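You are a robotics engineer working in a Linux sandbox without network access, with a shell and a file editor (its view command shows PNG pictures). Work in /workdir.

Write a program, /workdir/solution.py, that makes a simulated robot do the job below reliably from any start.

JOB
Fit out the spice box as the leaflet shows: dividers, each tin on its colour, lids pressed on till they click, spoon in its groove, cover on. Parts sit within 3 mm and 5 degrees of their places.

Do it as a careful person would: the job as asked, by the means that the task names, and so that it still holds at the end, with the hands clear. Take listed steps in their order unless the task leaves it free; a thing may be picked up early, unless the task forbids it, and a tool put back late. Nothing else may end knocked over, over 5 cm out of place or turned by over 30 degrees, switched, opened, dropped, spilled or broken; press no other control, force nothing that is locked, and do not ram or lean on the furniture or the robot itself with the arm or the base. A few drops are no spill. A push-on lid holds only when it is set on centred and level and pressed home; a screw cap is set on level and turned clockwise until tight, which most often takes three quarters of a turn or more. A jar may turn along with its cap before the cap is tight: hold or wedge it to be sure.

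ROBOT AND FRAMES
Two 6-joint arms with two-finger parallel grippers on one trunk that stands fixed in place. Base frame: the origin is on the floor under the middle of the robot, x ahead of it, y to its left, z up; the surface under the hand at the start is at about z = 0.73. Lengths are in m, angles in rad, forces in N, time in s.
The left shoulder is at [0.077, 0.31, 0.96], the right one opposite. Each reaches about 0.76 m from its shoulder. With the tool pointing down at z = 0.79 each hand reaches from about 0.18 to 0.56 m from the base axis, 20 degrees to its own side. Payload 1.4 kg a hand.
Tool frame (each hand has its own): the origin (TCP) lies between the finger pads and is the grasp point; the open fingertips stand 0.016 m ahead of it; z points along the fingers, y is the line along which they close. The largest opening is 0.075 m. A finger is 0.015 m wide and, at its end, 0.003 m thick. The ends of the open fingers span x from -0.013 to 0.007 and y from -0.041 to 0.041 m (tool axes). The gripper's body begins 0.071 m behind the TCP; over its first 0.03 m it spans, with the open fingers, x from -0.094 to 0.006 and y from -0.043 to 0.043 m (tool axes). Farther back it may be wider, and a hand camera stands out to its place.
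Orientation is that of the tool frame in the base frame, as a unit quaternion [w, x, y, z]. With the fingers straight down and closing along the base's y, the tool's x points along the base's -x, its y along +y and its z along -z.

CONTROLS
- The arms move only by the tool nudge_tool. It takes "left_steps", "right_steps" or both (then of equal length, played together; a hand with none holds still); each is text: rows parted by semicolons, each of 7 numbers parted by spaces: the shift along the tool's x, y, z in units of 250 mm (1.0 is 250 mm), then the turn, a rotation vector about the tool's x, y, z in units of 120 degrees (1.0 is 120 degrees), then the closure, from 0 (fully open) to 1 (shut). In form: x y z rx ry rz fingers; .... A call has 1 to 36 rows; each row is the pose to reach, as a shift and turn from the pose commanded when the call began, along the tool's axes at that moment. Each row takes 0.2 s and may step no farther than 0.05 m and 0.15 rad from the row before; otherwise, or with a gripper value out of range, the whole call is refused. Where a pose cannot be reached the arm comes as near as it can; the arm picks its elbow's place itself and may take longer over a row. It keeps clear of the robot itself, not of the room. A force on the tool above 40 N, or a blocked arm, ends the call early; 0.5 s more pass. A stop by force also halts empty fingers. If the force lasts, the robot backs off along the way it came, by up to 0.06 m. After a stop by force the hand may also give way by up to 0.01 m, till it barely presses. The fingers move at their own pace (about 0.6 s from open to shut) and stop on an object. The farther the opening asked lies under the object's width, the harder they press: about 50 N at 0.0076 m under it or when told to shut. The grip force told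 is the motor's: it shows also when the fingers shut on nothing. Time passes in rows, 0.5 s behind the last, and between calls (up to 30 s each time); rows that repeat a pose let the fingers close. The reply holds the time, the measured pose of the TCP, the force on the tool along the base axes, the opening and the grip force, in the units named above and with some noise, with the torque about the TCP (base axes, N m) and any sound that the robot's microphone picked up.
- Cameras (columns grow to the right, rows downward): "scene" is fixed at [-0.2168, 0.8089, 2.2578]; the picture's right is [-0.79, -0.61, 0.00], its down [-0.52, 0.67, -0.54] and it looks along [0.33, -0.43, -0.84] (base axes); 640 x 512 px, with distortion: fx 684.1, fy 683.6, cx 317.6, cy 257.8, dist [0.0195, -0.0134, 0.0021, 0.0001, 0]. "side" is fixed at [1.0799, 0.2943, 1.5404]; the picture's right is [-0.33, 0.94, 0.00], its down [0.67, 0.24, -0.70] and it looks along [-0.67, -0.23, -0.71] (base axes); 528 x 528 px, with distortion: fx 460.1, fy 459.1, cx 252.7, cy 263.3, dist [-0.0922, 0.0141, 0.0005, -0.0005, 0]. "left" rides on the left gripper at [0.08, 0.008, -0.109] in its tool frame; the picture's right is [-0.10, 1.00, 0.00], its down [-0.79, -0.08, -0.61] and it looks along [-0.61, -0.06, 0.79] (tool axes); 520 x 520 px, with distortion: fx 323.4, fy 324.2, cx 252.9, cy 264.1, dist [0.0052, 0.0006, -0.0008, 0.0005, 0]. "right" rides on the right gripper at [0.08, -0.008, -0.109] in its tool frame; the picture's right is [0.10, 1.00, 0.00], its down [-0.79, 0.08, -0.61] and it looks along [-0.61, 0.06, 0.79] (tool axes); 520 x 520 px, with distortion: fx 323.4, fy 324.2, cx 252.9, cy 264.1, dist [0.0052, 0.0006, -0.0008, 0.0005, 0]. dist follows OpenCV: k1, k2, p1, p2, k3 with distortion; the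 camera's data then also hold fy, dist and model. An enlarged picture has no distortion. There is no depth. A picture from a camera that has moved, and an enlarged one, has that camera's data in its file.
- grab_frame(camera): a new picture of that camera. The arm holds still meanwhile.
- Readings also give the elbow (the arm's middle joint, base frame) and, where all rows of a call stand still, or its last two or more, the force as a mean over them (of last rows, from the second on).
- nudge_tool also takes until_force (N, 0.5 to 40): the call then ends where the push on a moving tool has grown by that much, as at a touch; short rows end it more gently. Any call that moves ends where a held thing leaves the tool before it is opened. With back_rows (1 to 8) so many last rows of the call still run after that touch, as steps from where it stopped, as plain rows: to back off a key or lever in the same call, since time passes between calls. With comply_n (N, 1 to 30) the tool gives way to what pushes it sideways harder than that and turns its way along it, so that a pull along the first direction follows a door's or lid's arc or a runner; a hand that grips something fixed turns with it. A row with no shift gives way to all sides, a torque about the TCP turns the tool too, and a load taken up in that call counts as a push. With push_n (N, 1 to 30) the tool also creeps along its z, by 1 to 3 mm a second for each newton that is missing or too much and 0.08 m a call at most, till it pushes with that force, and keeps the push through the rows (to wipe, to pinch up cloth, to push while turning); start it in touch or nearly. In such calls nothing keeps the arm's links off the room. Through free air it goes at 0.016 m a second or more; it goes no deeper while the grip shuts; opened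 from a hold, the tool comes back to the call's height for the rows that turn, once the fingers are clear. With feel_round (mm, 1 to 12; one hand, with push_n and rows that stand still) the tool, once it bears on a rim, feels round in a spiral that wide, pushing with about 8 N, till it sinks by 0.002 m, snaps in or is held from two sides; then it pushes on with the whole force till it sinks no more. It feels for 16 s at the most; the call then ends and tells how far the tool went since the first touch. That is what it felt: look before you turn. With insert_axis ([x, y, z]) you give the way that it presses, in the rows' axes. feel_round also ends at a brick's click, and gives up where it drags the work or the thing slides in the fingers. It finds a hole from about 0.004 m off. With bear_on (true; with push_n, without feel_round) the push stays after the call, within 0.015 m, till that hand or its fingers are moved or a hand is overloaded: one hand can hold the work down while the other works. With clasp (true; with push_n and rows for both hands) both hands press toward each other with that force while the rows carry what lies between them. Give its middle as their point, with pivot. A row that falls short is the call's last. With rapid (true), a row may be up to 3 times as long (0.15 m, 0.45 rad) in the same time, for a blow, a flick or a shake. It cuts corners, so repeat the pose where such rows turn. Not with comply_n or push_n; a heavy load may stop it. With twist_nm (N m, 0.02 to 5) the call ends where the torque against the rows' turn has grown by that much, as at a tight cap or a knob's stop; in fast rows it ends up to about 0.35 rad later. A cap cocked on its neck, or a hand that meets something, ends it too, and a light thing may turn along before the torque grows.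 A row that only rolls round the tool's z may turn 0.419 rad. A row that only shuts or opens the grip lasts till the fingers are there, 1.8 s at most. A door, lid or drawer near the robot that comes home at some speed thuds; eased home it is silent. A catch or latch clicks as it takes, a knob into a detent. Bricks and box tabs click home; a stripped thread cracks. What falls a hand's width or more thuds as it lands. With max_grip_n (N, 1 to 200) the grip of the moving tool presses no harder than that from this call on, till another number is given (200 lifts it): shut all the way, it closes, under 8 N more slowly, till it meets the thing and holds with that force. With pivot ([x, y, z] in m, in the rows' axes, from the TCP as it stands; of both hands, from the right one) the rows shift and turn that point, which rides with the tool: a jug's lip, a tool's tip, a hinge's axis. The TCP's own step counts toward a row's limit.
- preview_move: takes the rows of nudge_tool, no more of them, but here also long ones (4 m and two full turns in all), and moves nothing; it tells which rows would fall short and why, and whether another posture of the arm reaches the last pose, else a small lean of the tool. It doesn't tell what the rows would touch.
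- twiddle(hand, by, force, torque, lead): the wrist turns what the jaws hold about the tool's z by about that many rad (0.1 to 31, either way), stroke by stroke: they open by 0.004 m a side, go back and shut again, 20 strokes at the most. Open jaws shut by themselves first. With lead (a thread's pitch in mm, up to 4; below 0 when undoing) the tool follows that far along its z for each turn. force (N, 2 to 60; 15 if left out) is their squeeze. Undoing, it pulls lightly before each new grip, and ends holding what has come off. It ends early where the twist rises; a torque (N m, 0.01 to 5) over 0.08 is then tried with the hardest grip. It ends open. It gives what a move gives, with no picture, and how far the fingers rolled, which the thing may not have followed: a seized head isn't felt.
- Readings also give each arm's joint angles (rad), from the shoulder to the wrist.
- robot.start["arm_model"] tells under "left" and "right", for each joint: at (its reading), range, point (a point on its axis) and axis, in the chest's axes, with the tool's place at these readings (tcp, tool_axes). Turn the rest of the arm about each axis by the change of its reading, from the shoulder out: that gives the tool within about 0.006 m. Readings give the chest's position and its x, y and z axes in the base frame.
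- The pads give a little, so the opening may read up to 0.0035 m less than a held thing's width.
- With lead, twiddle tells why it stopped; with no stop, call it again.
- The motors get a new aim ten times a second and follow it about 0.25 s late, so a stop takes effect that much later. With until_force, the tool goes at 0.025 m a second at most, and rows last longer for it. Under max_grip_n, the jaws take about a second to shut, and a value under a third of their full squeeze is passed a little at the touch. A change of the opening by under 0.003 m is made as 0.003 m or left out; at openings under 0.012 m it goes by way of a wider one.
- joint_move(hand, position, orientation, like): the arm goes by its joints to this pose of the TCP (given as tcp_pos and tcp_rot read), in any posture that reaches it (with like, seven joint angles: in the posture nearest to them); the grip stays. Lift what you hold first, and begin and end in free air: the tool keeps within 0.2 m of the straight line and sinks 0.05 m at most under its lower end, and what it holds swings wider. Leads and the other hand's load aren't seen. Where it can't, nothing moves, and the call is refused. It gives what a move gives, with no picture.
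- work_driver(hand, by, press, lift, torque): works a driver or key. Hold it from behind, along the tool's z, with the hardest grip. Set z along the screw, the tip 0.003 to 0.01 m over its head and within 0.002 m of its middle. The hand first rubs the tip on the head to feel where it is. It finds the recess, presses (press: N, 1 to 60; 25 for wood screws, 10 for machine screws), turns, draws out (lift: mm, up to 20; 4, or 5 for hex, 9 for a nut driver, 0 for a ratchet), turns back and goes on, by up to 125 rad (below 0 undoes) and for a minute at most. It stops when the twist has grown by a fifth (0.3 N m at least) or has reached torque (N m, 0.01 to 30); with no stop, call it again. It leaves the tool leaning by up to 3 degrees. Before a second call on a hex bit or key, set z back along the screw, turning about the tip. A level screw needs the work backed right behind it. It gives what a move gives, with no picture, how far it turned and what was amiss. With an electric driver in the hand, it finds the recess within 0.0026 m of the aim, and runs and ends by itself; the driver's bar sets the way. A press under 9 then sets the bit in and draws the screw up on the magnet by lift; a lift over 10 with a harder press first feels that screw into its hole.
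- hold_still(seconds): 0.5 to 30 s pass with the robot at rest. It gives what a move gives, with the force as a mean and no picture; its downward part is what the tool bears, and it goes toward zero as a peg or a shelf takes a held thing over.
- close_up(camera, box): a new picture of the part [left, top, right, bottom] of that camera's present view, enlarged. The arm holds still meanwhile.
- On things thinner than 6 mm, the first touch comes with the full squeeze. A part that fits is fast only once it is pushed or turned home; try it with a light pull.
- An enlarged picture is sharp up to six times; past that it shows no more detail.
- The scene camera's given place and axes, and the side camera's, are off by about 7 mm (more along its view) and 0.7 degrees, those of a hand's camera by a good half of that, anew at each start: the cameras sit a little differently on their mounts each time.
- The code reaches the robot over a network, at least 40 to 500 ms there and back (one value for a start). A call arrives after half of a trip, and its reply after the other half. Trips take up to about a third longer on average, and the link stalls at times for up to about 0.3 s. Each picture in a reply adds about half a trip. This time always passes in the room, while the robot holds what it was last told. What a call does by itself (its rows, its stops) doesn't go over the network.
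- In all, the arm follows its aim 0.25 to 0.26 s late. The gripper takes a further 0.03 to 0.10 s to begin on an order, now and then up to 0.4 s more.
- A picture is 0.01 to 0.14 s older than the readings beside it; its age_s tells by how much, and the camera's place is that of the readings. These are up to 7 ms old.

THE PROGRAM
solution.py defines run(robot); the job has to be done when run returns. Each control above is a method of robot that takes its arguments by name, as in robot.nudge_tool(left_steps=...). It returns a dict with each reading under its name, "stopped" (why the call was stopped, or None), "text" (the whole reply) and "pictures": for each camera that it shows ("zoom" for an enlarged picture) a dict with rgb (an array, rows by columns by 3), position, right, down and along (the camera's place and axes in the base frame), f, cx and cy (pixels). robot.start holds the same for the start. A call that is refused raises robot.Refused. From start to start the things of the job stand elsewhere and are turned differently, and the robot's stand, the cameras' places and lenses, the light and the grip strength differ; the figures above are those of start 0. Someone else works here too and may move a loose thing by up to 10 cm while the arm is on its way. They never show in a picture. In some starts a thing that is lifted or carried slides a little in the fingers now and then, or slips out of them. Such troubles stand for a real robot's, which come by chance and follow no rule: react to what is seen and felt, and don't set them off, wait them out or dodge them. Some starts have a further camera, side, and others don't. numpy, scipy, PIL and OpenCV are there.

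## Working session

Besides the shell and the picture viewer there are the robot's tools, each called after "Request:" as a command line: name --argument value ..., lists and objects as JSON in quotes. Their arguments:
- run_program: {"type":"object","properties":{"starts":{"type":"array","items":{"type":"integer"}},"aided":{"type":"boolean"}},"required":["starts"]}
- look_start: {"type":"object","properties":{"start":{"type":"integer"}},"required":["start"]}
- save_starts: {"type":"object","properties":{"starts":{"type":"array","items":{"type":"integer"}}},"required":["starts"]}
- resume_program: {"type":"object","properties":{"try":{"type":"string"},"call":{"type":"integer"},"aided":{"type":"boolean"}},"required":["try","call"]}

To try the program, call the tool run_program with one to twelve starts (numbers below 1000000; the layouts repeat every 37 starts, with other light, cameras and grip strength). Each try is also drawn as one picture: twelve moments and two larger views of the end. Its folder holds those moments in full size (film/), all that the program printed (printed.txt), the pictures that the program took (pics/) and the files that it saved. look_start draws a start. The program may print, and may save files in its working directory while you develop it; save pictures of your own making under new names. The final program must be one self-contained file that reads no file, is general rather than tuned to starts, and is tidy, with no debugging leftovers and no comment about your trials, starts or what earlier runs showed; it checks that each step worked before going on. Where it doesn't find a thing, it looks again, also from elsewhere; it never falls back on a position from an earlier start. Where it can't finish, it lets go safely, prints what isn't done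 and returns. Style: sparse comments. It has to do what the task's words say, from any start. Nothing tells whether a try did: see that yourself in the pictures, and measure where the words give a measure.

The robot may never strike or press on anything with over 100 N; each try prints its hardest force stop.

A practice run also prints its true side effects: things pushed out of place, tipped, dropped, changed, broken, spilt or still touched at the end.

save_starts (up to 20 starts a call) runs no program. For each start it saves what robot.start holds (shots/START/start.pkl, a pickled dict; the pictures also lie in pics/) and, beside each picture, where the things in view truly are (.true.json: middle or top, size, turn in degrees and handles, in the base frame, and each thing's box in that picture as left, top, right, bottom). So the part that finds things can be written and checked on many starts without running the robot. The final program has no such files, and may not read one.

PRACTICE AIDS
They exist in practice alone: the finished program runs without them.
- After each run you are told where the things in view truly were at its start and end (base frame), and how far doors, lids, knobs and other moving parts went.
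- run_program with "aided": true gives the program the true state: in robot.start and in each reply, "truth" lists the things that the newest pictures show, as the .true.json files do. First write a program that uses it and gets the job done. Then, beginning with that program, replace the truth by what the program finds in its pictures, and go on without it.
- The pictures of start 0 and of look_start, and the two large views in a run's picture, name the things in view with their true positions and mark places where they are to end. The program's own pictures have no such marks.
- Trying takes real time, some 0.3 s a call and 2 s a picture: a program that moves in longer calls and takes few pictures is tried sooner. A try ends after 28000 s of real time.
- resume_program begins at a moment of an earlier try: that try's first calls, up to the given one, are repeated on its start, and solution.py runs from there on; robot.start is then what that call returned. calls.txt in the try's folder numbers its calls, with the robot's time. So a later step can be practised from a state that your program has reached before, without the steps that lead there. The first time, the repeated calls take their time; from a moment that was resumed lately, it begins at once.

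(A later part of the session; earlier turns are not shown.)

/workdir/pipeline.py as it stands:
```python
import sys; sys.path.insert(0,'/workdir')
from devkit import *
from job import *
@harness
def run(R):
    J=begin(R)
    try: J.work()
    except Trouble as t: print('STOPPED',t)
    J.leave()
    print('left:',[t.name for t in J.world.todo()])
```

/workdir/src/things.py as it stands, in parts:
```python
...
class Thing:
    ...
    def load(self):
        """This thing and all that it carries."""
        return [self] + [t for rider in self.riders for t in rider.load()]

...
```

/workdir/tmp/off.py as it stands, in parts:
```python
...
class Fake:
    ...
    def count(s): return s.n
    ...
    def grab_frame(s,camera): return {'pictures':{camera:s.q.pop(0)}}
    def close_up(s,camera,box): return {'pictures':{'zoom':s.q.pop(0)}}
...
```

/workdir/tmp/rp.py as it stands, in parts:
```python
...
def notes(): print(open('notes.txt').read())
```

```bash
cd /workdir && grep -h -B1 "lost its hold" runs/04[3-8]*/notes.txt runs/05[17]*/notes.txt | grep SHORT | cut -c1-200; cat tmp/h3.py; cat tmp/x_cov.py
```

```text
SHORT t: 1722.4
SHORT t: 1393.0
SHORT t: 555.4
SHORT t: 1092.4
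SHORT t: 477.7
SHORT t: 447.2
SHORT t: 1437.7
SHORT t: 428.2
SHORT t: 459.1
SHORT t: 490.8
SHORT t: 1403.1
SHORT t: 623.7
SHORT t: 291.9
SHORT t: 635.4
SHORT t: 529.0
SHORT t: 761.4
SHORT t: 1677.7
SHORT t: 662.6
SHORT t: 584.1
SHORT t: 652.1
SHORT t: 1656.1
SHORT t: 567.3
SHORT t: 819.6
SHORT t: 1407.9
"""h3.py RUNGLOB [kind] [step]: run the hunt again on the recorded views"""
from tmp.h1 import *
from tmp.ev import recs
def hunts(d):
    f=open(d+'/hunt.pkl','rb'); out=[]
    while True:
        try: out.append(pickle.load(f))
        except EOFError: return out
def cases(pat,kind=None,step=1):
    for d in sorted(glob.glob(f'/workdir/runs/{pat}')):
        if not os.path.exists(d+'/hunt.pkl'): continue
        P=Player(d); J=Job(P); W=J.world
        for c,k,centre,last,vs,Ts in hunts(d)[::step]:
            th=W.things[k]
            if kind and th.kind!=kind: continue
            idx=[i for i in sorted(P.pic) if i+P.base<=c and P.L[i][0]=='grab_frame'][-len(vs):]; V=[]
            for i,(T,tool,op,bl) in zip(idx,vs):
                v=View(loadpic(P.pic[i])); v.T,v.tool,v.blocked=T,tool,bl.astype(np.uint8); V.append(v)
            for t,T in zip(W.things,Ts): t.T=T; t.riders={}
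            th.T=None; th.last=last if last is not None and last[2,3]>TABLE+.06 else None
            name=NAMES[th.colour] if th.kind=='tin' else dict(lid='tin lid',spoon='spoon',cover='cover',divider='divider')[th.kind]
            tr=[t for l in P.L[:idx[-1]+1] for t in l[2].get('truth',[]) if name in t['name']][-1:] if th.kind!='lid' else [t for i in idx for t in P.L[i][2].get('truth',[]) if name in t['name']]
            yield os.path.basename(d),c,W,th,V,centre,tr
if __name__=='__main__':
    for d,c,W,th,V,centre,tr in cases(sys.argv[1],*sys.argv[2:3],*map(int,sys.argv[3:4])):
        W.tried=[]; sure=W.hunt(th,V,centre); s=sorted((t[1] for t in W.tried),reverse=True)
        if not sure: print(d,c,th.name,'none %.2f'%s[0],'dist %.2f'%min([np.linalg.norm(np.subtract(t['centre'],centre)[:2]) for t in tr] or [9])); continue
        p=apply(th.T,[0,0,dict(tin=.021,lid=.0117,spoon=.003,cover=.038,divider=.013)[th.kind]]); t=min(tr,key=lambda t:np.linalg.norm(p-t['centre']))
        rival=max([x[1] for x in W.tried if x[3][:3,2]@th.T[:3,2]<.8 or np.linalg.norm(x[3][:3,3]-th.T[:3,3])>.02] or [0])
        print(d,c,th.name,'%.2f (%.2f)'%(sure,rival),(p-t['centre'])*1e3,'tilt %.0f/%d'%(np.degrees(np.arccos(th.T[2,2])),t['tilt']),'axis %.0f'%np.degrees(np.arctan2(th.T[1,2],th.T[0,2])),'yaw',t['yaw'],flush=True)
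import sys; sys.path.insert(0,'/workdir')
from devkit import *
from job import *
def inject(J):
    plain=Job.hover; had=[]
    def hover(self,trip,height):
        if trip.thing is not self.world.cover or had: return plain(self,trip,height)
        had.append(1); arm=trip.arm
        rng=np.random.default_rng(int(self.link.last['t']*10))
        a=rng.uniform(0,6.28); r=rng.uniform(.02,.06)
        self.travel(arm,arm.nearest(flat(r*np.cos(a),r*np.sin(a))@trip.goal(.06)))
        note('DROP',r,a); h=arm.holding; arm.holding=0; arm.grip(.04); arm.holding=h; arm.grip(0)
        return plain(self,trip,height)
    Job.hover=hover
@harness
def run(R):
    J=begin(R); inject(J)
    try: J.work()
    except Trouble as t: print('STOPPED',t)
    J.leave()
    print('left:',[t.name for t in J.world.todo()])
```

```bash
cd /workdir && cat > tmp/sl2.py <<'E'
import glob,re,pickle,numpy as np,os
for d in sorted(glob.glob('runs/04[3-8]*')+glob.glob('runs/05[17]*')):
    if not os.path.exists(d+'/log.pkl'): continue
    L=pickle.load(open(d+'/log.pkl','rb'))
    N=open(d+'/notes.txt').read() if os.path.exists(d+'/notes.txt') else ''
    if 'DROP' in N: continue
    for i,l in enumerate(L):
        s=l[2].get('stopped')
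        if s and ('left the' in s or 'slip' in s or 'lost' in s or 'no longer' in s):
            h='left' if 'left_steps' in l[1] else 'right'
            p,q=np.array(l[2][h+'_tcp_pos']),np.array(L[i-1][2].get(h+'_tcp_pos',[0,0,0]))
            print(d[5:],s[:50],'dt %.1f'%(l[2]['t']-L[i-1][2]['t']),'rows',l[1][h+'_steps'].count(';')+1,'dxy %.0f z %.0f->%.0f'%(np.linalg.norm((p-q)[:2])*1e3,(q[2]-.73)*1e3,(p[2]-.73)*1e3))
E
./py tmp/sl2.py
```

```text
Traceback (most recent call last):
  File "/workdir/tmp/sl2.py", line 12, in <module>
    print(d[5:],s[:50],'dt %.1f'%(l[2]['t']-L[i-1][2]['t']),'rows',l[1][h+'_steps'].count(';')+1,'dxy %.0f z %.0f->%.0f'%(np.linalg.norm((p-q)[:2])*1e3,(q[2]-.73)*1e3,(p[2]-.73)*1e3))
                                            ~~~~~~~~~^^^^^
KeyError: 't'
```

```bash
cd /workdir && sed -i "s/L\[i-1\]\[2\]/prev/g; s/^            h='left'/            prev=[x[2] for x in L[:i] if 'left_tcp_pos' in x[2]][-1]; h='left'/" tmp/sl2.py && ./py tmp/sl2.py
```

```text
043_start5 stopped in row 4 (left hand): the held thing left  dt 2.9 rows 14 dxy 17 z 82->165
044_start13 stopped in row 5 (left hand): the held thing left  dt 2.2 rows 5 dxy 1 z 25->42
044_start45 stopped in row 4 (left hand): the held thing left  dt 2.2 rows 13 dxy 31 z 68->172
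044_start62 stopped in row 11 (left hand): the held thing left dt 2.9 rows 12 dxy 92 z 49->112
044_start65 stopped in row 6 (right hand): the held thing left dt 2.5 rows 16 dxy 55 z 64->176
046_start11 stopped in row 6 (left hand): the held thing left  dt 2.6 rows 14 dxy 77 z 70->178
047_start42 stopped in row 5 (left hand): the held thing left  dt 2.3 rows 5 dxy 2 z 17->32
047_start44 stopped in row 5 (right hand): the held thing left dt 2.4 rows 15 dxy 57 z 61->168
047_start44 stopped in row 6 (right hand): the held thing left dt 2.5 rows 16 dxy 37 z 60->166
047_start44 stopped in row 5 (right hand): the held thing left dt 2.4 rows 16 dxy 37 z 59->164
047_start44 stopped in row 4 (left hand): the held thing left  dt 2.6 rows 14 dxy 19 z 89->167
047_start47 stopped in row 5 (left hand): the held thing left  dt 2.0 rows 15 dxy 43 z 68->170
047_start50 stopped in row 5 (left hand): the held thing left  dt 2.3 rows 5 dxy 0 z 58->72
047_start50 stopped in row 6 (left hand): the held thing left  dt 2.4 rows 15 dxy 98 z 76->181
047_start54 stopped in row 6 (right hand): the held thing left dt 2.7 rows 15 dxy 41 z 64->172
047_start54 stopped in row 1 (left hand): the held thing left  dt 1.6 rows 17 dxy 0 z 69->76
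047_start60 stopped in row 4 (right hand): the held thing left dt 2.5 rows 17 dxy 4 z 30->164
048_start59 stopped in row 11 (right hand): the held thing lef dt 2.9 rows 11 dxy 131 z 67->109
048_start63 stopped in row 5 (right hand): the held thing left dt 2.3 rows 17 dxy 44 z 70->174
048_start68 stopped in row 5 (right hand): the held thing left dt 2.4 rows 21 dxy 23 z 66->174
048_start68 stopped in row 4 (left hand): the held thing left  dt 2.1 rows 13 dxy 61 z 114->181
048_start70 stopped in row 5 (left hand): the held thing left  dt 2.2 rows 13 dxy 49 z 64->170
051_start117 stopped in row 1 (left hand): the held thing left  dt 1.1 rows 13 dxy 1 z 65->74
```

```bash
cd /workdir && cat > solution.py <<'E'
def run(robot):
    s=robot.start
    print(s['text'][:900])
    robot.grab_frame(camera='left')
    try: robot.close_up(camera='side',box=[230,130,400,300])
    except Exception as e: print(e)
E
```

```text
(no output)
```

Request:
resume_program --try "062_start143" --call 99

```text
start 143: the program ran to its end; ended at 200 s after 2 calls; force stops 0; side effects: none; picture: runs/063_start143/film.png
truly, at the start (base frame, m): spice box middle [0.508, 0.171, 0.749], turned 4.0 degrees; long divider middle [0.37, 0.404, 0.749], turned -92.0 degrees; short divider middle [0.336, 0.405, 0.749], turned -92.0 degrees; short divider middle [0.302, 0.405, 0.749], turned -92.0 degrees; cardamom tin middle [0.388, -0.111, 0.751], turned 45.0 degrees; ginger tin middle [0.416, -0.006, 0.751], turned -42.0 degrees; cinnamon tin middle [0.295, -0.051, 0.751], turned 93.0 degrees; cloves tin middle [0.422, -0.304, 0.751], turned -139.0 degrees; pepper tin middle [0.518, -0.048, 0.751], turned -84.0 degrees; fennel tin middle [0.329, 0.043, 0.751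], turned -77.0 degrees; steel spice spoon middle [0.338, 0.247, 0.744], turned -138.0 degrees; spice box cover middle [0.534, 0.446, 0.768], turned 94.0 degrees; tin lid middle [0.529, -0.293, 0.742], turned -28.0 degrees; tin lid middle [0.725, -0.214, 0.742], turned 64.0 degrees; tin lid middle [0.338, -0.226, 0.742], turned -45.0 degrees; tin lid middle [0.595, -0.041, 0.742], turned -100.0 degrees
truly, at the end (base frame, m): spice box middle [0.508, 0.171, 0.749], turned 4.0 degrees; long divider middle [0.507, 0.189, 0.753], turned -176.0 degrees; short divider middle [0.536, 0.192, 0.753], turned -86.0 degrees; short divider middle [0.313, 0.409, 0.758], turned -90.0 degrees; cardamom tin middle [0.388, -0.111, 0.751], turned 45.0 degrees; ginger tin middle [0.416, -0.006, 0.751], turned -42.0 degrees; cinnamon tin middle [0.295, -0.051, 0.751], turned 93.0 degrees; cloves tin middle [0.422, -0.304, 0.751], turned -139.0 degrees; pepper tin middle [0.518, -0.048, 0.751], turned -84.0 degrees; fennel tin middle [0.329, 0.043, 0.751], turned -77.0 degrees; steel spice spoon middle [0.338, 0.247, 0.744], turned -138.0 degrees; spice box cover middle [0.534, 0.446, 0.768], turned 94.0 degrees; tin lid middle [0.529, -0.293, 0.742], turned -28.0 degrees; tin lid middle [0.725, -0.214, 0.742], turned 64.0 degrees; tin lid middle [0.338, -0.226, 0.742], turned -45.0 degrees; tin lid middle [0.595, -0.041, 0.742], turned -100.0 degrees
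t: 199.7
left_tcp_pos: [0.305, 0.4237, 0.8982]
left_tcp_rot: [0.01, -0.692, 0.722, 0.009]
left_wrist_force: [-0.9, -0.8, -2.3]
left_moment: [0.02, -0.06, 0.06]
left_opening: 0.0
left_grip_force: 39.5
left_joint angles: [-0.585, 0.138, 0.0, 2.005, 0.984, 1.592, 0.942]
left_elbow: [0.1069, 0.331, 1.222]
right_tcp_pos: [0.3309, -0.1544, 1.0189]
right_tcp_rot: [0.282, -0.47, 0.814, 0.194]
right_wrist_force: [-0.4, 0.1, -0.1]
right_moment: [0.0, 0.04, -0.05]
right_opening: 0.0751
right_grip_force: 0.1
right_joint angles: [0.311, -0.206, 0.0, 1.937, 0.887, 1.084, -0.602]
right_elbow: [0.0281, -0.31, 1.218]
left joints allow a turn about the tool's z of: [3.142, -1.047]
chest position: [0.0001, 0.0003, 0.96]
chest axes: [[1.0, 0.0, 0.0], [0.0, 1.0, 0.0], [0.0, 0.0, 1.0]]
stopped in row 5 (left hand): the held thing left the tool; the commanded pose is now the measured one
```

Request:
resume_program --try "062_start143" --call 100

```text
start 143: the program ran to its end; ended at 207 s after 2 calls; force stops 0; side effects: spice short is still touched; picture: runs/064_start143/film.png
truly, at the start (base frame, m): spice box middle [0.508, 0.171, 0.749], turned 4.0 degrees; long divider middle [0.37, 0.404, 0.749], turned -92.0 degrees; short divider middle [0.336, 0.405, 0.749], turned -92.0 degrees; short divider middle [0.302, 0.405, 0.749], turned -92.0 degrees; cardamom tin middle [0.388, -0.111, 0.751], turned 45.0 degrees; ginger tin middle [0.416, -0.006, 0.751], turned -42.0 degrees; cinnamon tin middle [0.295, -0.051, 0.751], turned 93.0 degrees; cloves tin middle [0.422, -0.304, 0.751], turned -139.0 degrees; pepper tin middle [0.518, -0.048, 0.751], turned -84.0 degrees; fennel tin middle [0.329, 0.043, 0.751], turned -77.0 degrees; steel spice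 spoon middle [0.338, 0.247, 0.744], turned -138.0 degrees; spice box cover middle [0.534, 0.446, 0.768], turned 94.0 degrees; tin lid middle [0.529, -0.293, 0.742], turned -28.0 degrees; tin lid middle [0.725, -0.214, 0.742], turned 64.0 degrees; tin lid middle [0.338, -0.226, 0.742], turned -45.0 degrees; tin lid middle [0.595, -0.041, 0.742], turned -100.0 degrees
truly, at the end (base frame, m): spice box middle [0.508, 0.171, 0.749], turned 4.0 degrees; long divider middle [0.507, 0.189, 0.753], turned -176.0 degrees; short divider middle [0.536, 0.192, 0.753], turned -86.0 degrees; short divider middle [0.476, 0.187, 0.804], turned 95.0 degrees; cardamom tin middle [0.388, -0.111, 0.751], turned 45.0 degrees; ginger tin middle [0.416, -0.006, 0.751], turned -42.0 degrees; cinnamon tin middle [0.295, -0.051, 0.751], turned 93.0 degrees; cloves tin middle [0.422, -0.304, 0.751], turned -139.0 degrees; pepper tin middle [0.518, -0.048, 0.751], turned -84.0 degrees; fennel tin middle [0.329, 0.043, 0.751], turned -77.0 degrees; steel spice spoon middle [0.338, 0.247, 0.744], turned -138.0 degrees; spice box cover middle [0.534, 0.446, 0.768], turned 94.0 degrees; tin lid middle [0.529, -0.293, 0.742], turned -28.0 degrees; tin lid middle [0.725, -0.214, 0.742], turned 64.0 degrees; tin lid middle [0.338, -0.226, 0.742], turned -45.0 degrees; tin lid middle [0.595, -0.041, 0.742], turned -100.0 degrees
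t: 206.1
left_tcp_pos: [0.4767, 0.1706, 0.814]
left_tcp_rot: [0.009, 0.679, 0.734, 0.007]
left_wrist_force: [-0.7, 0.0, 0.3]
left_moment: [-0.04, 0.01, 0.05]
left_opening: 0.0044
left_grip_force: 55.3
left_joint angles: [0.393, 0.817, 0.0, 1.344, 0.96, 1.578, -1.1]
left_elbow: [0.2559, 0.219, 1.141]
right_tcp_pos: [0.3309, -0.1544, 1.0189]
right_tcp_rot: [0.283, -0.469, 0.814, 0.193]
right_wrist_force: [-0.4, 0.1, -0.1]
right_moment: [0.0, 0.03, -0.04]
right_opening: 0.0751
right_grip_force: 0.1
right_joint angles: [0.311, -0.206, 0.0, 1.937, 0.887, 1.084, -0.602]
right_elbow: [0.0281, -0.31, 1.218]
left joints allow a turn about the tool's z of: [0.873, -3.316]
chest position: [0.0001, 0.0003, 0.96]
chest axes: [[1.0, 0.0, 0.0], [0.0, 1.0, 0.0], [0.0, 0.0, 1.0]]
```

```bash
cd /workdir && cp final.py solution.py; ls -d runs/06[3-9]*; ls runs/063*/pics runs/064*/pics
```

```text
runs/063_start143
runs/064_start143
runs/063_start143/pics:
125_left.json
125_left.png
126_zoom.json
126_zoom.png

runs/064_start143/pics:
127_left.json
127_left.png
128_zoom.json
128_zoom.png
```

```bash
cd /workdir && cp pipeline.py solution.py && du -sh runs ck && df -h . | tail -1
```

```text
25G	runs
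2.3G	ck
/dev/vda        252G   30G   52G  37% /
```

Request:
run_program --starts '[154,155,156,157,158,159,160,161,162,163,164,165]'

```text
start 154: the program ran to its end; ended at 1303 s after 774 calls; force stops 0; side effects: none; picture: runs/065_start154/film.png
truly, at the start (base frame, m): spice box middle [0.473, 0.098, 0.749], turned -102.0 degrees; long divider middle [0.333, 0.312, 0.749], turned -97.0 degrees; short divider middle [0.299, 0.315, 0.749], turned -97.0 degrees; short divider middle [0.266, 0.319, 0.749], turned -97.0 degrees; cardamom tin middle [0.362, -0.156, 0.751], turned -65.0 degrees; ginger tin middle [0.275, -0.072, 0.751], turned 45.0 degrees; cinnamon tin middle [0.275, -0.234, 0.751], turned -77.0 degrees; cloves tin middle [0.354, -0.376, 0.751], turned 160.0 degrees; pepper tin middle [0.267, -0.352, 0.751], turned 65.0 degrees; fennel tin middle [0.369, -0.067, 0.751], turned -11.0 degrees; steel spice spoon middle [0.276, 0.129, 0.74], turned -103.0 degrees; spice box cover middle [0.482, 0.386, 0.768], turned 83.0 degrees; tin lid middle [0.45, -0.085, 0.742], turned -90.0 degrees; tin lid middle [0.566, -0.153, 0.742], turned -91.0 degrees; tin lid middle [0.355, -0.277, 0.742], turned 117.0 degrees; tin lid middle [0.533, -0.069, 0.742], turned -52.0 degrees
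truly, at the end (base frame, m): spice box middle [0.473, 0.098, 0.749], turned -102.0 degrees; long divider middle [0.491, 0.094, 0.753], turned -102.0 degrees; short divider middle [0.485, 0.065, 0.753], turned 168.0 degrees; short divider middle [0.497, 0.123, 0.753], turned 168.0 degrees; cardamom tin middle [0.531, 0.146, 0.761], turned -60.0 degrees; ginger tin middle [0.521, 0.088, 0.761], turned 75.0 degrees; cinnamon tin middle [0.507, 0.03, 0.761], turned -102.0 degrees; cloves tin middle [0.474, 0.159, 0.761], turned -155.0 degrees; pepper tin middle [0.46, 0.1, 0.761], turned -156.0 degrees; fennel tin middle [0.45, 0.042, 0.761], turned -23.0 degrees; steel spice spoon middle [0.413, 0.11, 0.763], turned -102.0 degrees; spice box cover middle [0.472, 0.099, 0.798], turned -102.0 degrees; tin lid middle [0.474, 0.159, 0.787], turned -58.0 degrees; tin lid middle [0.521, 0.088, 0.787], turned 75.0 degrees; tin lid middle [0.45, 0.042, 0.787], turned 164.0 degrees; tin lid middle [0.531, 0.146, 0.787], turned 102.0 degrees
S@41 d0@71 d1@99 d2@131 t3@178 t4@266 t5@309 t6@350 t7@393 t8@453 l9@488 l10@520 l11@564 l12@612 l13@666 l14@714 s15@745 c16@772 left: []

start 155: the program ran to its end; ended at 1149 s after 695 calls; force stops 0; side effects: none; picture: runs/065_start155/film.png
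truly, at the start (base frame, m): spice box middle [0.422, 0.081, 0.749], turned -91.0 degrees; long divider middle [0.326, 0.34, 0.749], turned -93.0 degrees; short divider middle [0.292, 0.342, 0.749], turned -93.0 degrees; short divider middle [0.258, 0.343, 0.749], turned -93.0 degrees; cardamom tin middle [0.544, -0.075, 0.751], turned 96.0 degrees; ginger tin middle [0.283, -0.016, 0.751], turned -25.0 degrees; cinnamon tin middle [0.271, -0.231, 0.751], turned 18.0 degrees; cloves tin middle [0.346, -0.348, 0.751], turned 19.0 degrees; pepper tin middle [0.295, -0.106, 0.751], turned 71.0 degrees; fennel tin middle [0.465, -0.106, 0.751], turned 73.0 degrees; steel spice spoon middle [0.271, 0.18, 0.739], turned -91.0 degrees; spice box cover middle [0.479, 0.325, 0.768], turned -84.0 degrees; tin lid middle [0.555, -0.004, 0.742], turned -2.0 degrees; tin lid middle [0.345, -0.219, 0.742], turned -91.0 degrees; tin lid middle [0.548, -0.154, 0.742], turned -28.0 degrees; tin lid middle [0.65, -0.269, 0.742], turned -67.0 degrees
truly, at the end (base frame, m): spice box middle [0.422, 0.081, 0.749], turned -91.0 degrees; long divider middle [0.44, 0.081, 0.753], turned 89.0 degrees; short divider middle [0.44, 0.051, 0.753], turned 179.0 degrees; short divider middle [0.441, 0.111, 0.753], turned 179.0 degrees; cardamom tin middle [0.472, 0.141, 0.761], turned -130.0 degrees; ginger tin middle [0.47, 0.079, 0.761], turned -11.0 degrees; pepper tin middle [0.409, 0.081, 0.761], turned 160.0 degrees; fennel tin middle [0.408, 0.022, 0.761], turned 89.0 degrees; steel spice spoon middle [0.361, 0.083, 0.763], turned -91.0 degrees; spice box cover middle [0.421, 0.082, 0.798], turned -91.0 degrees; tin lid middle [0.472, 0.141, 0.787], turned 13.0 degrees; tin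 lid middle [0.408, 0.022, 0.787], turned 44.0 degrees; tin lid middle [0.409, 0.081, 0.787], turned 2.0 degrees; tin lid middle [0.47, 0.079, 0.787], turned -22.0 degrees; tin lid middle [0.411, 0.142, 0.787], turned 82.0 degrees; tin lid middle [0.468, 0.02, 0.787], turned 152.0 degrees
S@41 d0@68 d1@99 d2@128 t3@156 t4@195 t5@238 t6@278 t7@310 t8@350 l9@382 l10@426 l11@482 l12@537 l13@578 l14@617 s15@662 c16@693 left: []

start 156: the program ran to its end; ended at 1728 s after 888 calls; force stops 0; side effects: none; picture: runs/065_start156/film.png
truly, at the start (base frame, m): spice box middle [0.571, 0.105, 0.749], turned -88.0 degrees; long divider middle [0.462, 0.37, 0.749], turned -90.0 degrees; short divider middle [0.428, 0.371, 0.749], turned -90.0 degrees; short divider middle [0.394, 0.371, 0.749], turned -90.0 degrees; cardamom tin middle [0.385, -0.329, 0.751], turned -69.0 degrees; ginger tin middle [0.342, -0.25, 0.751], turned -82.0 degrees; cinnamon tin middle [0.672, -0.352, 0.751], turned 140.0 degrees; cloves tin middle [0.58, -0.33, 0.751], turned 118.0 degrees; pepper tin middle [0.406, -0.169, 0.751], turned -166.0 degrees; fennel tin middle [0.736, -0.208, 0.751], turned 28.0 degrees; steel spice spoon middle [0.397, 0.163, 0.74], turned -84.0 degrees; spice box cover middle [0.617, 0.421, 0.768], turned -172.0 degrees; tin lid middle [0.554, -0.089, 0.742], turned -77.0 degrees; tin lid middle [0.521, -0.19, 0.742], turned 25.0 degrees; tin lid middle [0.49, -0.279, 0.742], turned -78.0 degrees; tin lid middle [0.631, -0.114, 0.742], turned -96.0 degrees
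truly, at the end (base frame, m): spice box middle [0.54, 0.115, 0.749], turned -85.0 degrees; long divider middle [0.558, 0.117, 0.753], turned -85.0 degrees; short divider middle [0.561, 0.087, 0.753], turned -175.0 degrees; short divider middle [0.556, 0.147, 0.753], turned -175.0 degrees; cardamom tin middle [0.582, 0.181, 0.761], turned -22.0 degrees; ginger tin middle [0.587, 0.121, 0.761], turned -32.0 degrees; cinnamon tin middle [0.593, 0.061, 0.761], turned -148.0 degrees; cloves tin middle [0.522, 0.175, 0.761], turned 169.0 degrees; pepper tin middle [0.529, 0.114, 0.761], turned -86.0 degrees; fennel tin middle [0.533, 0.055, 0.761], turned 65.0 degrees; steel spice spoon middle [0.479, 0.111, 0.763], turned -85.0 degrees; spice box cover middle [0.539, 0.116, 0.798], turned 95.0 degrees; tin lid middle [0.529, 0.114, 0.787], turned 77.0 degrees; tin lid middle [0.533, 0.055, 0.787], turned 45.0 degrees; tin lid middle [0.587, 0.121, 0.787], turned -13.0 degrees; tin lid middle [0.582, 0.181, 0.787], turned -31.0 degrees
S@41 d0@88 d1@121 d2@152 t3@207 t4@272 t5@348 t6@406 t7@442 t8@483 l9@530 l10@578 l11@612 l12@671 l13@725 l14@772 s15@862 c16@886 left: []

start 157: the program ran to its end; ended at 1269 s after 750 calls; force stops 0; side effects: none; picture: runs/065_start157/film.png
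truly, at the start (base frame, m): spice box middle [0.485, 0.14, 0.749], turned -93.0 degrees; long divider middle [0.4, 0.407, 0.749], turned -98.0 degrees; short divider middle [0.366, 0.411, 0.749], turned -98.0 degrees; short divider middle [0.333, 0.416, 0.749], turned -98.0 degrees; cardamom tin middle [0.612, -0.316, 0.751], turned -9.0 degrees; ginger tin middle [0.316, -0.022, 0.751], turned -56.0 degrees; cinnamon tin middle [0.597, -0.032, 0.751], turned 133.0 degrees; cloves tin middle [0.509, -0.027, 0.751], turned -59.0 degrees; pepper tin middle [0.371, -0.154, 0.751], turned -114.0 degrees; fennel tin middle [0.399, -0.039, 0.751], turned -77.0 degrees; steel spice spoon middle [0.312, 0.27, 0.733], turned -47.0 degrees; spice box cover middle [0.53, 0.419, 0.768], turned -91.0 degrees; tin lid middle [0.687, -0.221, 0.742], turned 71.0 degrees; tin lid middle [0.657, -0.143, 0.742], turned -90.0 degrees; tin lid middle [0.489, -0.239, 0.742], turned -65.0 degrees; tin lid middle [0.387, -0.241, 0.742], turned 72.0 degrees
truly, at the end (base frame, m): spice box middle [0.485, 0.14, 0.749], turned -93.0 degrees; long divider middle [0.503, 0.14, 0.753], turned 87.0 degrees; short divider middle [0.502, 0.109, 0.753], turned 177.0 degrees; short divider middle [0.505, 0.169, 0.753], turned 177.0 degrees; cardamom tin middle [0.536, 0.197, 0.761], turned 29.0 degrees; ginger tin middle [0.533, 0.139, 0.761], turned -42.0 degrees; cinnamon tin middle [0.528, 0.078, 0.761], turned 145.0 degrees; cloves tin middle [0.477, 0.201, 0.761], turned -76.0 degrees; pepper tin middle [0.473, 0.141, 0.761], turned -57.0 degrees; fennel tin middle [0.469, 0.081, 0.761], turned -80.0 degrees; steel spice spoon middle [0.424, 0.145, 0.763], turned -93.0 degrees; spice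 box cover middle [0.484, 0.141, 0.798], turned 87.0 degrees; tin lid middle [0.533, 0.139, 0.787], turned 142.0 degrees; tin lid middle [0.536, 0.197, 0.787], turned -125.0 degrees; tin lid middle [0.528, 0.078, 0.787], turned -25.0 degrees; tin lid middle [0.469, 0.081, 0.787], turned 100.0 degrees
S@41 d0@71 d1@100 d2@132 t3@170 t4@250 t5@298 t6@331 t7@374 t8@402 l9@458 l10@490 l11@542 l12@597 l13@643 l14@687 s15@724 c16@748 left: []

start 158: the program ran to its end; ended at 1522 s after 732 calls; force stops 0; side effects: none; picture: runs/065_start158/film.png
truly, at the start (base frame, m): spice box middle [0.456, 0.161, 0.749], turned -90.0 degrees; long divider middle [0.377, 0.395, 0.749], turned -95.0 degrees; short divider middle [0.343, 0.398, 0.749], turned -95.0 degrees; short divider middle [0.309, 0.401, 0.749], turned -95.0 degrees; cardamom tin middle [0.331, -0.12, 0.751], turned -104.0 degrees; ginger tin middle [0.613, -0.029, 0.751], turned 88.0 degrees; cinnamon tin middle [0.33, -0.236, 0.751], turned -170.0 degrees; cloves tin middle [0.575, -0.109, 0.751], turned 17.0 degrees; pepper tin middle [0.375, -0.02, 0.751], turned -75.0 degrees; fennel tin middle [0.319, 0.268, 0.751], turned 7.0 degrees; steel spice spoon middle [0.328, 0.104, 0.742], turned -101.0 degrees; spice box cover middle [0.521, 0.435, 0.768], turned -95.0 degrees; tin lid middle [0.544, -0.017, 0.742], turned -83.0 degrees; tin lid middle [0.422, -0.156, 0.742], turned -81.0 degrees; tin lid middle [0.493, -0.263, 0.742], turned -44.0 degrees; tin lid middle [0.607, 0.232, 0.742], turned -168.0 degrees
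truly, at the end (base frame, m): spice box middle [0.456, 0.161, 0.749], turned -90.0 degrees; long divider middle [0.475, 0.161, 0.753], turned 90.0 degrees; short divider middle [0.475, 0.131, 0.753], turned -179.0 degrees; short divider middle [0.474, 0.191, 0.753], turned -180.0 degrees; cardamom tin middle [0.503, 0.221, 0.761], turned 0.0 degrees; ginger tin middle [0.505, 0.162, 0.761], turned 162.0 degrees; cinnamon tin middle [0.504, 0.102, 0.761], turned -143.0 degrees; cloves tin middle [0.443, 0.22, 0.761], turned 48.0 degrees; pepper tin middle [0.445, 0.16, 0.761], turned -30.0 degrees; fennel tin middle [0.445, 0.101, 0.761], turned -24.0 degrees; steel spice spoon middle [0.395, 0.161, 0.763], turned -89.0 degrees; spice box cover middle [0.455, 0.162, 0.798], turned -89.0 degrees; tin lid middle [0.503, 0.221, 0.787], turned -82.0 degrees; tin lid middle [0.505, 0.162, 0.787], turned 84.0 degrees; tin lid middle [0.445, 0.101, 0.787], turned 1.0 degrees; tin lid middle [0.443, 0.22, 0.787], turned -169.0 degrees
S@41 d0@68 d1@94 d2@126 t3@187 t4@230 t5@269 t6@293 t7@327 t8@376 l9@422 l10@459 l11@497 l12@561 l13@600 l14@662 s15@705 c16@730 left: []

start 159: the program ran to its end; ended at 1617 s after 924 calls; force stops 0; side effects: none; picture: runs/065_start159/film.png
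truly, at the start (base frame, m): spice box middle [0.548, 0.066, 0.749], turned -88.0 degrees; long divider middle [0.426, 0.273, 0.749], turned -100.0 degrees; short divider middle [0.393, 0.279, 0.749], turned -100.0 degrees; short divider middle [0.359, 0.284, 0.749], turned -100.0 degrees; cardamom tin middle [0.379, -0.163, 0.751], turned -88.0 degrees; ginger tin middle [0.464, -0.117, 0.751], turned 121.0 degrees; cinnamon tin middle [0.452, -0.208, 0.751], turned 39.0 degrees; cloves tin middle [0.445, -0.368, 0.751], turned -91.0 degrees; pepper tin middle [0.366, -0.066, 0.751], turned 1.0 degrees; fennel tin middle [0.54, -0.263, 0.751], turned -162.0 degrees; steel spice spoon middle [0.406, 0.073, 0.744], turned -76.0 degrees; spice box cover middle [0.573, 0.328, 0.768], turned -82.0 degrees; tin lid middle [0.545, -0.08, 0.742], turned -85.0 degrees; tin lid middle [0.785, -0.177, 0.742], turned -77.0 degrees; tin lid middle [0.528, -0.362, 0.742], turned -124.0 degrees; tin lid middle [0.775, -0.274, 0.742], turned 114.0 degrees
truly, at the end (base frame, m): spice box middle [0.519, 0.082, 0.749], turned -82.0 degrees; long divider middle [0.537, 0.084, 0.753], turned 98.0 degrees; short divider middle [0.541, 0.055, 0.753], turned -172.0 degrees; short divider middle [0.533, 0.114, 0.753], turned -172.0 degrees; cardamom tin middle [0.557, 0.148, 0.761], turned -66.0 degrees; ginger tin middle [0.566, 0.089, 0.761], turned 148.0 degrees; cinnamon tin middle [0.574, 0.029, 0.761], turned 75.0 degrees; cloves tin middle [0.499, 0.141, 0.761], turned -50.0 degrees; pepper tin middle [0.506, 0.08, 0.761], turned 21.0 degrees; fennel tin middle [0.514, 0.02, 0.761], turned -107.0 degrees; steel spice spoon middle [0.457, 0.074, 0.763], turned -82.0 degrees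; spice box cover middle [0.518, 0.082, 0.798], turned -82.0 degrees; tin lid middle [0.499, 0.141, 0.787], turned -32.0 degrees; tin lid middle [0.566, 0.089, 0.787], turned -6.0 degrees; tin lid middle [0.514, 0.02, 0.787], turned -71.0 degrees; tin lid middle [0.557, 0.148, 0.787], turned -173.0 degrees
S@41 d0@86 d1@116 d2@148 t3@224 t4@254 t5@300 t6@358 t7@389 t8@447 l9@513 l10@557 l11@599 l12@634 l13@743 l14@839 s15@893 c16@922 left: []

start 160: the program ran to its end; ended at 1810 s after 796 calls; force stops 0; side effects: none; picture: runs/065_start160/film.png
truly, at the start (base frame, m): spice box middle [0.423, 0.184, 0.749], turned -173.0 degrees; long divider middle [0.32, 0.418, 0.749], turned -99.0 degrees; short divider middle [0.286, 0.423, 0.749], turned -99.0 degrees; short divider middle [0.253, 0.428, 0.749], turned -99.0 degrees; cardamom tin middle [0.29, -0.126, 0.751], turned -85.0 degrees; ginger tin middle [0.312, 0.032, 0.751], turned 149.0 degrees; cinnamon tin middle [0.213, -0.226, 0.751], turned 172.0 degrees; cloves tin middle [0.309, -0.205, 0.751], turned 27.0 degrees; pepper tin middle [0.477, -0.04, 0.751], turned -110.0 degrees; fennel tin middle [0.362, -0.344, 0.751], turned 114.0 degrees; steel spice spoon middle [0.204, 0.093, 0.733], turned -72.0 degrees; spice box cover middle [0.482, 0.477, 0.768], turned -8.0 degrees; tin lid middle [0.312, -0.053, 0.742], turned -88.0 degrees; tin lid middle [0.43, -0.122, 0.742], turned -102.0 degrees; tin lid middle [0.471, -0.237, 0.742], turned 115.0 degrees; tin lid middle [0.563, -0.142, 0.742], turned -73.0 degrees
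truly, at the end (base frame, m): spice box middle [0.423, 0.184, 0.749], turned -173.0 degrees; long divider middle [0.425, 0.166, 0.753], turned -173.0 degrees; short divider middle [0.396, 0.163, 0.753], turned 97.0 degrees; short divider middle [0.455, 0.17, 0.753], turned 97.0 degrees; ginger tin middle [0.429, 0.136, 0.761], turned 143.0 degrees; cloves tin middle [0.482, 0.205, 0.761], turned 49.0 degrees; pepper tin middle [0.422, 0.196, 0.761], turned -100.0 degrees; fennel tin middle [0.361, 0.188, 0.761], turned -180.0 degrees; spice box cover middle [0.423, 0.185, 0.798], turned 7.0 degrees; tin lid middle [0.422, 0.196, 0.787], turned -50.0 degrees; tin lid middle [0.489, 0.146, 0.787], turned -76.0 degrees; tin lid middle [0.371, 0.129, 0.787], turned 160.0 degrees; tin lid middle [0.429, 0.136, 0.787], turned -36.0 degrees; tin lid middle [0.361, 0.188, 0.787], turned -105.0 degrees; tin lid middle [0.482, 0.205, 0.787], turned 40.0 degrees; divider rack middle [0.288, 0.423, 0.737], turned -99.0 degrees
S@41 d0@80 d1@107 d2@135 t3@160 t4@189 t5@225 t6@264 t7@290 t8@332 l9@402 l10@434 l11@471 l12@544 l13@590 l14@630 s15@747 l12@771 c16@794 left: []

start 161: the program ran to its end; ended at 1454 s after 790 calls; force stops 0; side effects: none; picture: runs/065_start161/film.png
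truly, at the start (base frame, m): spice box middle [0.491, 0.13, 0.749], turned 160.0 degrees; long divider middle [0.373, 0.416, 0.749], turned -79.0 degrees; short divider middle [0.34, 0.409, 0.749], turned -79.0 degrees; short divider middle [0.307, 0.402, 0.749], turned -79.0 degrees; cardamom tin middle [0.626, -0.052, 0.751], turned 149.0 degrees; ginger tin middle [0.322, 0.032, 0.751], turned -10.0 degrees; cinnamon tin middle [0.42, -0.123, 0.751], turned 116.0 degrees; cloves tin middle [0.466, -0.28, 0.751], turned 3.0 degrees; pepper tin middle [0.329, -0.061, 0.751], turned -143.0 degrees; fennel tin middle [0.421, -0.036, 0.751], turned -45.0 degrees; steel spice spoon middle [0.322, 0.247, 0.739], turned 110.0 degrees; spice box cover middle [0.527, 0.379, 0.768], turned 0.0 degrees; tin lid middle [0.512, -0.036, 0.742], turned 2.0 degrees; tin lid middle [0.661, -0.288, 0.742], turned -150.0 degrees; tin lid middle [0.479, -0.203, 0.742], turned -96.0 degrees; tin lid middle [0.761, -0.068, 0.742], turned 150.0 degrees
truly, at the end (base frame, m): spice box middle [0.491, 0.13, 0.749], turned 160.0 degrees; long divider middle [0.485, 0.113, 0.753], turned 160.0 degrees; short divider middle [0.456, 0.123, 0.753], turned -110.0 degrees; short divider middle [0.514, 0.102, 0.753], turned -110.0 degrees; cardamom tin middle [0.532, 0.064, 0.761], turned 160.0 degrees; ginger tin middle [0.474, 0.084, 0.761], turned 106.0 degrees; cinnamon tin middle [0.419, 0.105, 0.761], turned 96.0 degrees; cloves tin middle [0.552, 0.121, 0.761], turned 89.0 degrees; pepper tin middle [0.496, 0.142, 0.761], turned -45.0 degrees; fennel tin middle [0.437, 0.162, 0.761], turned -65.0 degrees; steel spice spoon middle [0.512, 0.187, 0.763], turned 160.0 degrees;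 spice box cover middle [0.492, 0.13, 0.798], turned 160.0 degrees; tin lid middle [0.496, 0.142, 0.787], turned 12.0 degrees; tin lid middle [0.552, 0.121, 0.787], turned -65.0 degrees; tin lid middle [0.474, 0.084, 0.787], turned -149.0 degrees; tin lid middle [0.419, 0.105, 0.787], turned -75.0 degrees
S@41 d0@75 d1@102 d2@132 t3@164 t4@193 t5@231 t6@256 t7@287 t8@333 l11@372 l9@405 l10@461 l12@537 l13@583 l14@729 s15@762 c16@788 left: []

start 162: the program ran to its end; ended at 1479 s after 756 calls; force stops 0; side effects: none; picture: runs/065_start162/film.png
truly, at the start (base frame, m): spice box middle [0.51, 0.151, 0.749], turned -96.0 degrees; long divider middle [0.404, 0.414, 0.749], turned -111.0 degrees; short divider middle [0.372, 0.426, 0.749], turned -111.0 degrees; short divider middle [0.34, 0.438, 0.749], turned -111.0 degrees; cardamom tin middle [0.607, -0.191, 0.751], turned -129.0 degrees; ginger tin middle [0.355, -0.009, 0.751], turned 64.0 degrees; cinnamon tin middle [0.444, -0.348, 0.751], turned 75.0 degrees; cloves tin middle [0.317, -0.229, 0.751], turned 75.0 degrees; pepper tin middle [0.296, -0.097, 0.751], turned -87.0 degrees; fennel tin middle [0.409, -0.103, 0.751], turned -109.0 degrees; steel spice spoon middle [0.323, 0.211, 0.733], turned -112.0 degrees; spice box cover middle [0.637, 0.468, 0.768], turned 87.0 degrees; tin lid middle [0.466, -0.011, 0.742], turned -107.0 degrees; tin lid middle [0.483, -0.11, 0.742], turned -95.0 degrees; tin lid middle [0.451, -0.268, 0.742], turned 93.0 degrees; tin lid middle [0.553, -0.031, 0.742], turned 108.0 degrees
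truly, at the end (base frame, m): spice box middle [0.51, 0.151, 0.749], turned -96.0 degrees; long divider middle [0.528, 0.149, 0.753], turned -96.0 degrees; short divider middle [0.525, 0.119, 0.753], turned 174.0 degrees; short divider middle [0.531, 0.179, 0.753], turned 174.0 degrees; cardamom tin middle [0.564, 0.205, 0.761], turned -101.0 degrees; ginger tin middle [0.558, 0.146, 0.761], turned 103.0 degrees; cinnamon tin middle [0.552, 0.086, 0.761], turned 129.0 degrees; cloves tin middle [0.504, 0.212, 0.761], turned 101.0 degrees; pepper tin middle [0.498, 0.152, 0.761], turned -33.0 degrees; fennel tin middle [0.493, 0.094, 0.761], turned -111.0 degrees; steel spice spoon middle [0.449, 0.157, 0.763], turned -96.0 degrees; spice box cover middle [0.509, 0.152, 0.798], turned 84.0 degrees; tin lid middle [0.504, 0.212, 0.787], turned -66.0 degrees; tin lid middle [0.498, 0.152, 0.787], turned -71.0 degrees; tin lid middle [0.558, 0.146, 0.787], turned 147.0 degrees; tin lid middle [0.564, 0.205, 0.787], turned 133.0 degrees
S@41 d0@72 d1@101 d2@134 t3@175 t4@204 t5@254 t6@291 t7@319 t8@361 l9@408 l10@447 l11@486 l12@536 l11@557 l13@604 l14@682 s15@724 c16@754 left: []

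start 163: the program ran to its end; ended at 1256 s after 722 calls; force stops 0; side effects: none; picture: runs/065_start163/film.png
truly, at the start (base frame, m): spice box middle [0.474, 0.153, 0.749], turned -86.0 degrees; long divider middle [0.344, 0.375, 0.749], turned -90.0 degrees; short divider middle [0.31, 0.375, 0.749], turned -90.0 degrees; short divider middle [0.276, 0.375, 0.749], turned -90.0 degrees; cardamom tin middle [0.483, -0.182, 0.751], turned -91.0 degrees; ginger tin middle [0.274, -0.327, 0.751], turned 157.0 degrees; cinnamon tin middle [0.283, 0.043, 0.751], turned -16.0 degrees; cloves tin middle [0.468, -0.263, 0.751], turned 56.0 degrees; pepper tin middle [0.273, -0.15, 0.751], turned -147.0 degrees; fennel tin middle [0.264, -0.033, 0.751], turned -160.0 degrees; steel spice spoon middle [0.246, 0.369, 0.733], turned 89.0 degrees; spice box cover middle [0.471, 0.405, 0.768], turned 85.0 degrees; tin lid middle [0.356, -0.017, 0.742], turned 80.0 degrees; tin lid middle [0.466, -0.004, 0.742], turned 68.0 degrees; tin lid middle [0.571, -0.147, 0.742], turned -108.0 degrees; tin lid middle [0.471, -0.081, 0.742], turned 93.0 degrees
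truly, at the end (base frame, m): spice box middle [0.474, 0.153, 0.749], turned -86.0 degrees; long divider middle [0.493, 0.155, 0.753], turned 94.0 degrees; short divider middle [0.495, 0.125, 0.753], turned -176.0 degrees; short divider middle [0.491, 0.185, 0.753], turned -176.0 degrees; cardamom tin middle [0.518, 0.218, 0.761], turned 33.0 degrees; ginger tin middle [0.523, 0.159, 0.761], turned -109.0 degrees; cinnamon tin middle [0.528, 0.096, 0.761], turned 6.0 degrees; cloves tin middle [0.457, 0.213, 0.761], turned 107.0 degrees; pepper tin middle [0.463, 0.153, 0.761], turned -87.0 degrees; fennel tin middle [0.469, 0.094, 0.761], turned -140.0 degrees; steel spice spoon middle [0.414, 0.15, 0.763], turned -85.0 degrees; spice box cover middle [0.473, 0.154, 0.798], turned 94.0 degrees; tin lid middle [0.457, 0.213, 0.787], turned 116.0 degrees; tin lid middle [0.463, 0.153, 0.787], turned 73.0 degrees; tin lid middle [0.523, 0.159, 0.787], turned -160.0 degrees; tin lid middle [0.518, 0.218, 0.787], turned 128.0 degrees
S@41 d0@71 d1@98 d2@133 t3@164 t4@207 t5@251 t6@276 t7@313 t8@352 l9@398 l10@439 l11@478 l12@518 l13@570 l14@624 l12@661 s15@694 c16@720 left: []

start 164: the program ran to its end; ended at 1182 s after 682 calls; force stops 0; side effects: none; picture: runs/065_start164/film.png
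truly, at the start (base frame, m): spice box middle [0.358, 0.154, 0.749], turned -96.0 degrees; long divider middle [0.281, 0.395, 0.749], turned -85.0 degrees; short divider middle [0.247, 0.392, 0.749], turned -85.0 degrees; short divider middle [0.213, 0.389, 0.749], turned -85.0 degrees; cardamom tin middle [0.375, -0.335, 0.751], turned -44.0 degrees; ginger tin middle [0.188, 0.016, 0.751], turned 66.0 degrees; cinnamon tin middle [0.342, -0.025, 0.751], turned 29.0 degrees; cloves tin middle [0.392, -0.243, 0.751], turned 45.0 degrees; pepper tin middle [0.243, -0.195, 0.751], turned 89.0 degrees; fennel tin middle [0.245, -0.073, 0.751], turned -78.0 degrees; steel spice spoon middle [0.204, 0.257, 0.733], turned -126.0 degrees; spice box cover middle [0.428, 0.438, 0.768], turned -86.0 degrees; tin lid middle [0.515, -0.291, 0.742], turned -6.0 degrees; tin lid middle [0.367, -0.137, 0.742], turned -66.0 degrees; tin lid middle [0.238, -0.333, 0.742], turned -115.0 degrees; tin lid middle [0.429, -0.026, 0.742], turned -43.0 degrees
truly, at the end (base frame, m): spice box middle [0.358, 0.154, 0.749], turned -96.0 degrees; long divider middle [0.376, 0.152, 0.753], turned 84.0 degrees; short divider middle [0.372, 0.123, 0.753], turned 174.0 degrees; short divider middle [0.379, 0.183, 0.753], turned -6.0 degrees; cardamom tin middle [0.413, 0.208, 0.761], turned 87.0 degrees; ginger tin middle [0.405, 0.149, 0.761], turned 104.0 degrees; cinnamon tin middle [0.4, 0.089, 0.761], turned 23.0 degrees; cloves tin middle [0.351, 0.215, 0.761], turned 68.0 degrees; pepper tin middle [0.346, 0.155, 0.761], turned 53.0 degrees; fennel tin middle [0.34, 0.097, 0.761], turned -72.0 degrees; steel spice spoon middle [0.298, 0.16, 0.763], turned -96.0 degrees; spice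 box cover middle [0.357, 0.155, 0.798], turned -96.0 degrees; tin lid middle [0.4, 0.089, 0.787], turned 49.0 degrees; tin lid middle [0.413, 0.208, 0.787], turned -11.0 degrees; tin lid middle [0.34, 0.097, 0.787], turned 134.0 degrees; tin lid middle [0.351, 0.215, 0.787], turned 89.0 degrees
S@41 d0@69 d1@96 d2@127 t3@163 t4@235 t5@277 t6@305 t7@340 t8@375 l12@408 l9@444 l10@484 l11@520 l13@561 l14@613 s15@656 c16@680 left: []

start 165: the program ran to its end; ended at 1382 s after 761 calls; force stops 0; side effects: none; picture: runs/065_start165/film.png
truly, at the start (base frame, m): spice box middle [0.523, 0.133, 0.749], turned 174.0 degrees; long divider middle [0.402, 0.412, 0.749], turned -77.0 degrees; short divider middle [0.369, 0.404, 0.749], turned -77.0 degrees; short divider middle [0.336, 0.397, 0.749], turned -77.0 degrees; cardamom tin middle [0.444, -0.283, 0.751], turned 58.0 degrees; ginger tin middle [0.372, 0.0, 0.751], turned -82.0 degrees; cinnamon tin middle [0.542, -0.343, 0.751], turned -34.0 degrees; cloves tin middle [0.338, -0.312, 0.751], turned -158.0 degrees; pepper tin middle [0.322, -0.112, 0.751], turned -141.0 degrees; fennel tin middle [0.347, -0.191, 0.751], turned 69.0 degrees; steel spice spoon middle [0.359, 0.209, 0.739], turned 53.0 degrees; spice box cover middle [0.536, 0.421, 0.768], turned -91.0 degrees; tin lid middle [0.581, -0.033, 0.742], turned 45.0 degrees; tin lid middle [0.459, -0.014, 0.742], turned 75.0 degrees; tin lid middle [0.67, -0.247, 0.742], turned 56.0 degrees; tin lid middle [0.703, -0.128, 0.742], turned 76.0 degrees
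truly, at the end (base frame, m): spice box middle [0.523, 0.133, 0.749], turned 174.0 degrees; long divider middle [0.521, 0.115, 0.753], turned 174.0 degrees; short divider middle [0.492, 0.118, 0.753], turned -96.0 degrees; short divider middle [0.552, 0.111, 0.753], turned -96.0 degrees; cardamom tin middle [0.579, 0.079, 0.761], turned 100.0 degrees; ginger tin middle [0.518, 0.086, 0.761], turned 96.0 degrees; cinnamon tin middle [0.457, 0.091, 0.761], turned 6.0 degrees; cloves tin middle [0.584, 0.138, 0.761], turned -136.0 degrees; pepper tin middle [0.525, 0.145, 0.761], turned -131.0 degrees; fennel tin middle [0.464, 0.151, 0.761], turned 94.0 degrees; steel spice spoon middle [0.532, 0.193, 0.763], turned 174.0 degrees; spice box cover middle [0.524, 0.133, 0.798], turned 174.0 degrees; tin lid middle [0.584, 0.138, 0.787], turned 86.0 degrees; tin lid middle [0.525, 0.145, 0.787], turned 99.0 degrees; tin lid middle [0.464, 0.151, 0.787], turned 126.0 degrees; tin lid middle [0.579, 0.079, 0.787], turned 130.0 degrees
S@41 d0@71 d1@100 d2@127 t3@160 t4@191 t5@229 t6@271 t7@303 t8@339 l10@404 l9@444 l11@518 l12@578 l13@635 l14@689 s15@729 c16@758 left: []
```

```bash
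cd /workdir && cp final.py solution.py; for d in runs/065*; do echo $d $(grep -c TROUBLE $d/notes.txt); grep TROUBLE $d/notes.txt | head -8; done
```

```text
runs/065_start154 1
TROUBLE the red tin is not where it was c 134
runs/065_start155 0
runs/065_start156 4
TROUBLE the red tin is not where it was c 155
TROUBLE the right hand has lost its hold c 214
TROUBLE the right hand has lost its hold c 280
TROUBLE the left hand has lost its hold c 369
runs/065_start157 0
runs/065_start158 0
runs/065_start159 1
TROUBLE the purple tin is not where it was c 403
runs/065_start160 3
TROUBLE the spoon is not where it was c 649
TROUBLE the spoon is not where it was c 673
TROUBLE a finger stands on something beside the spoon c 687
runs/065_start161 1
TROUBLE the lid of the blue tin is not where it was c 481
runs/065_start162 1
TROUBLE the green tin is not where it was c 207
runs/065_start163 1
TROUBLE the black tin is not where it was c 279
runs/065_start164 3
TROUBLE the yellow tin is not where it was c 168
TROUBLE the yellow tin is not where it was c 177
TROUBLE the yellow tin is not where it was c 186
runs/065_start165 1
TROUBLE a pose is out of the left arm's reach c 695
```

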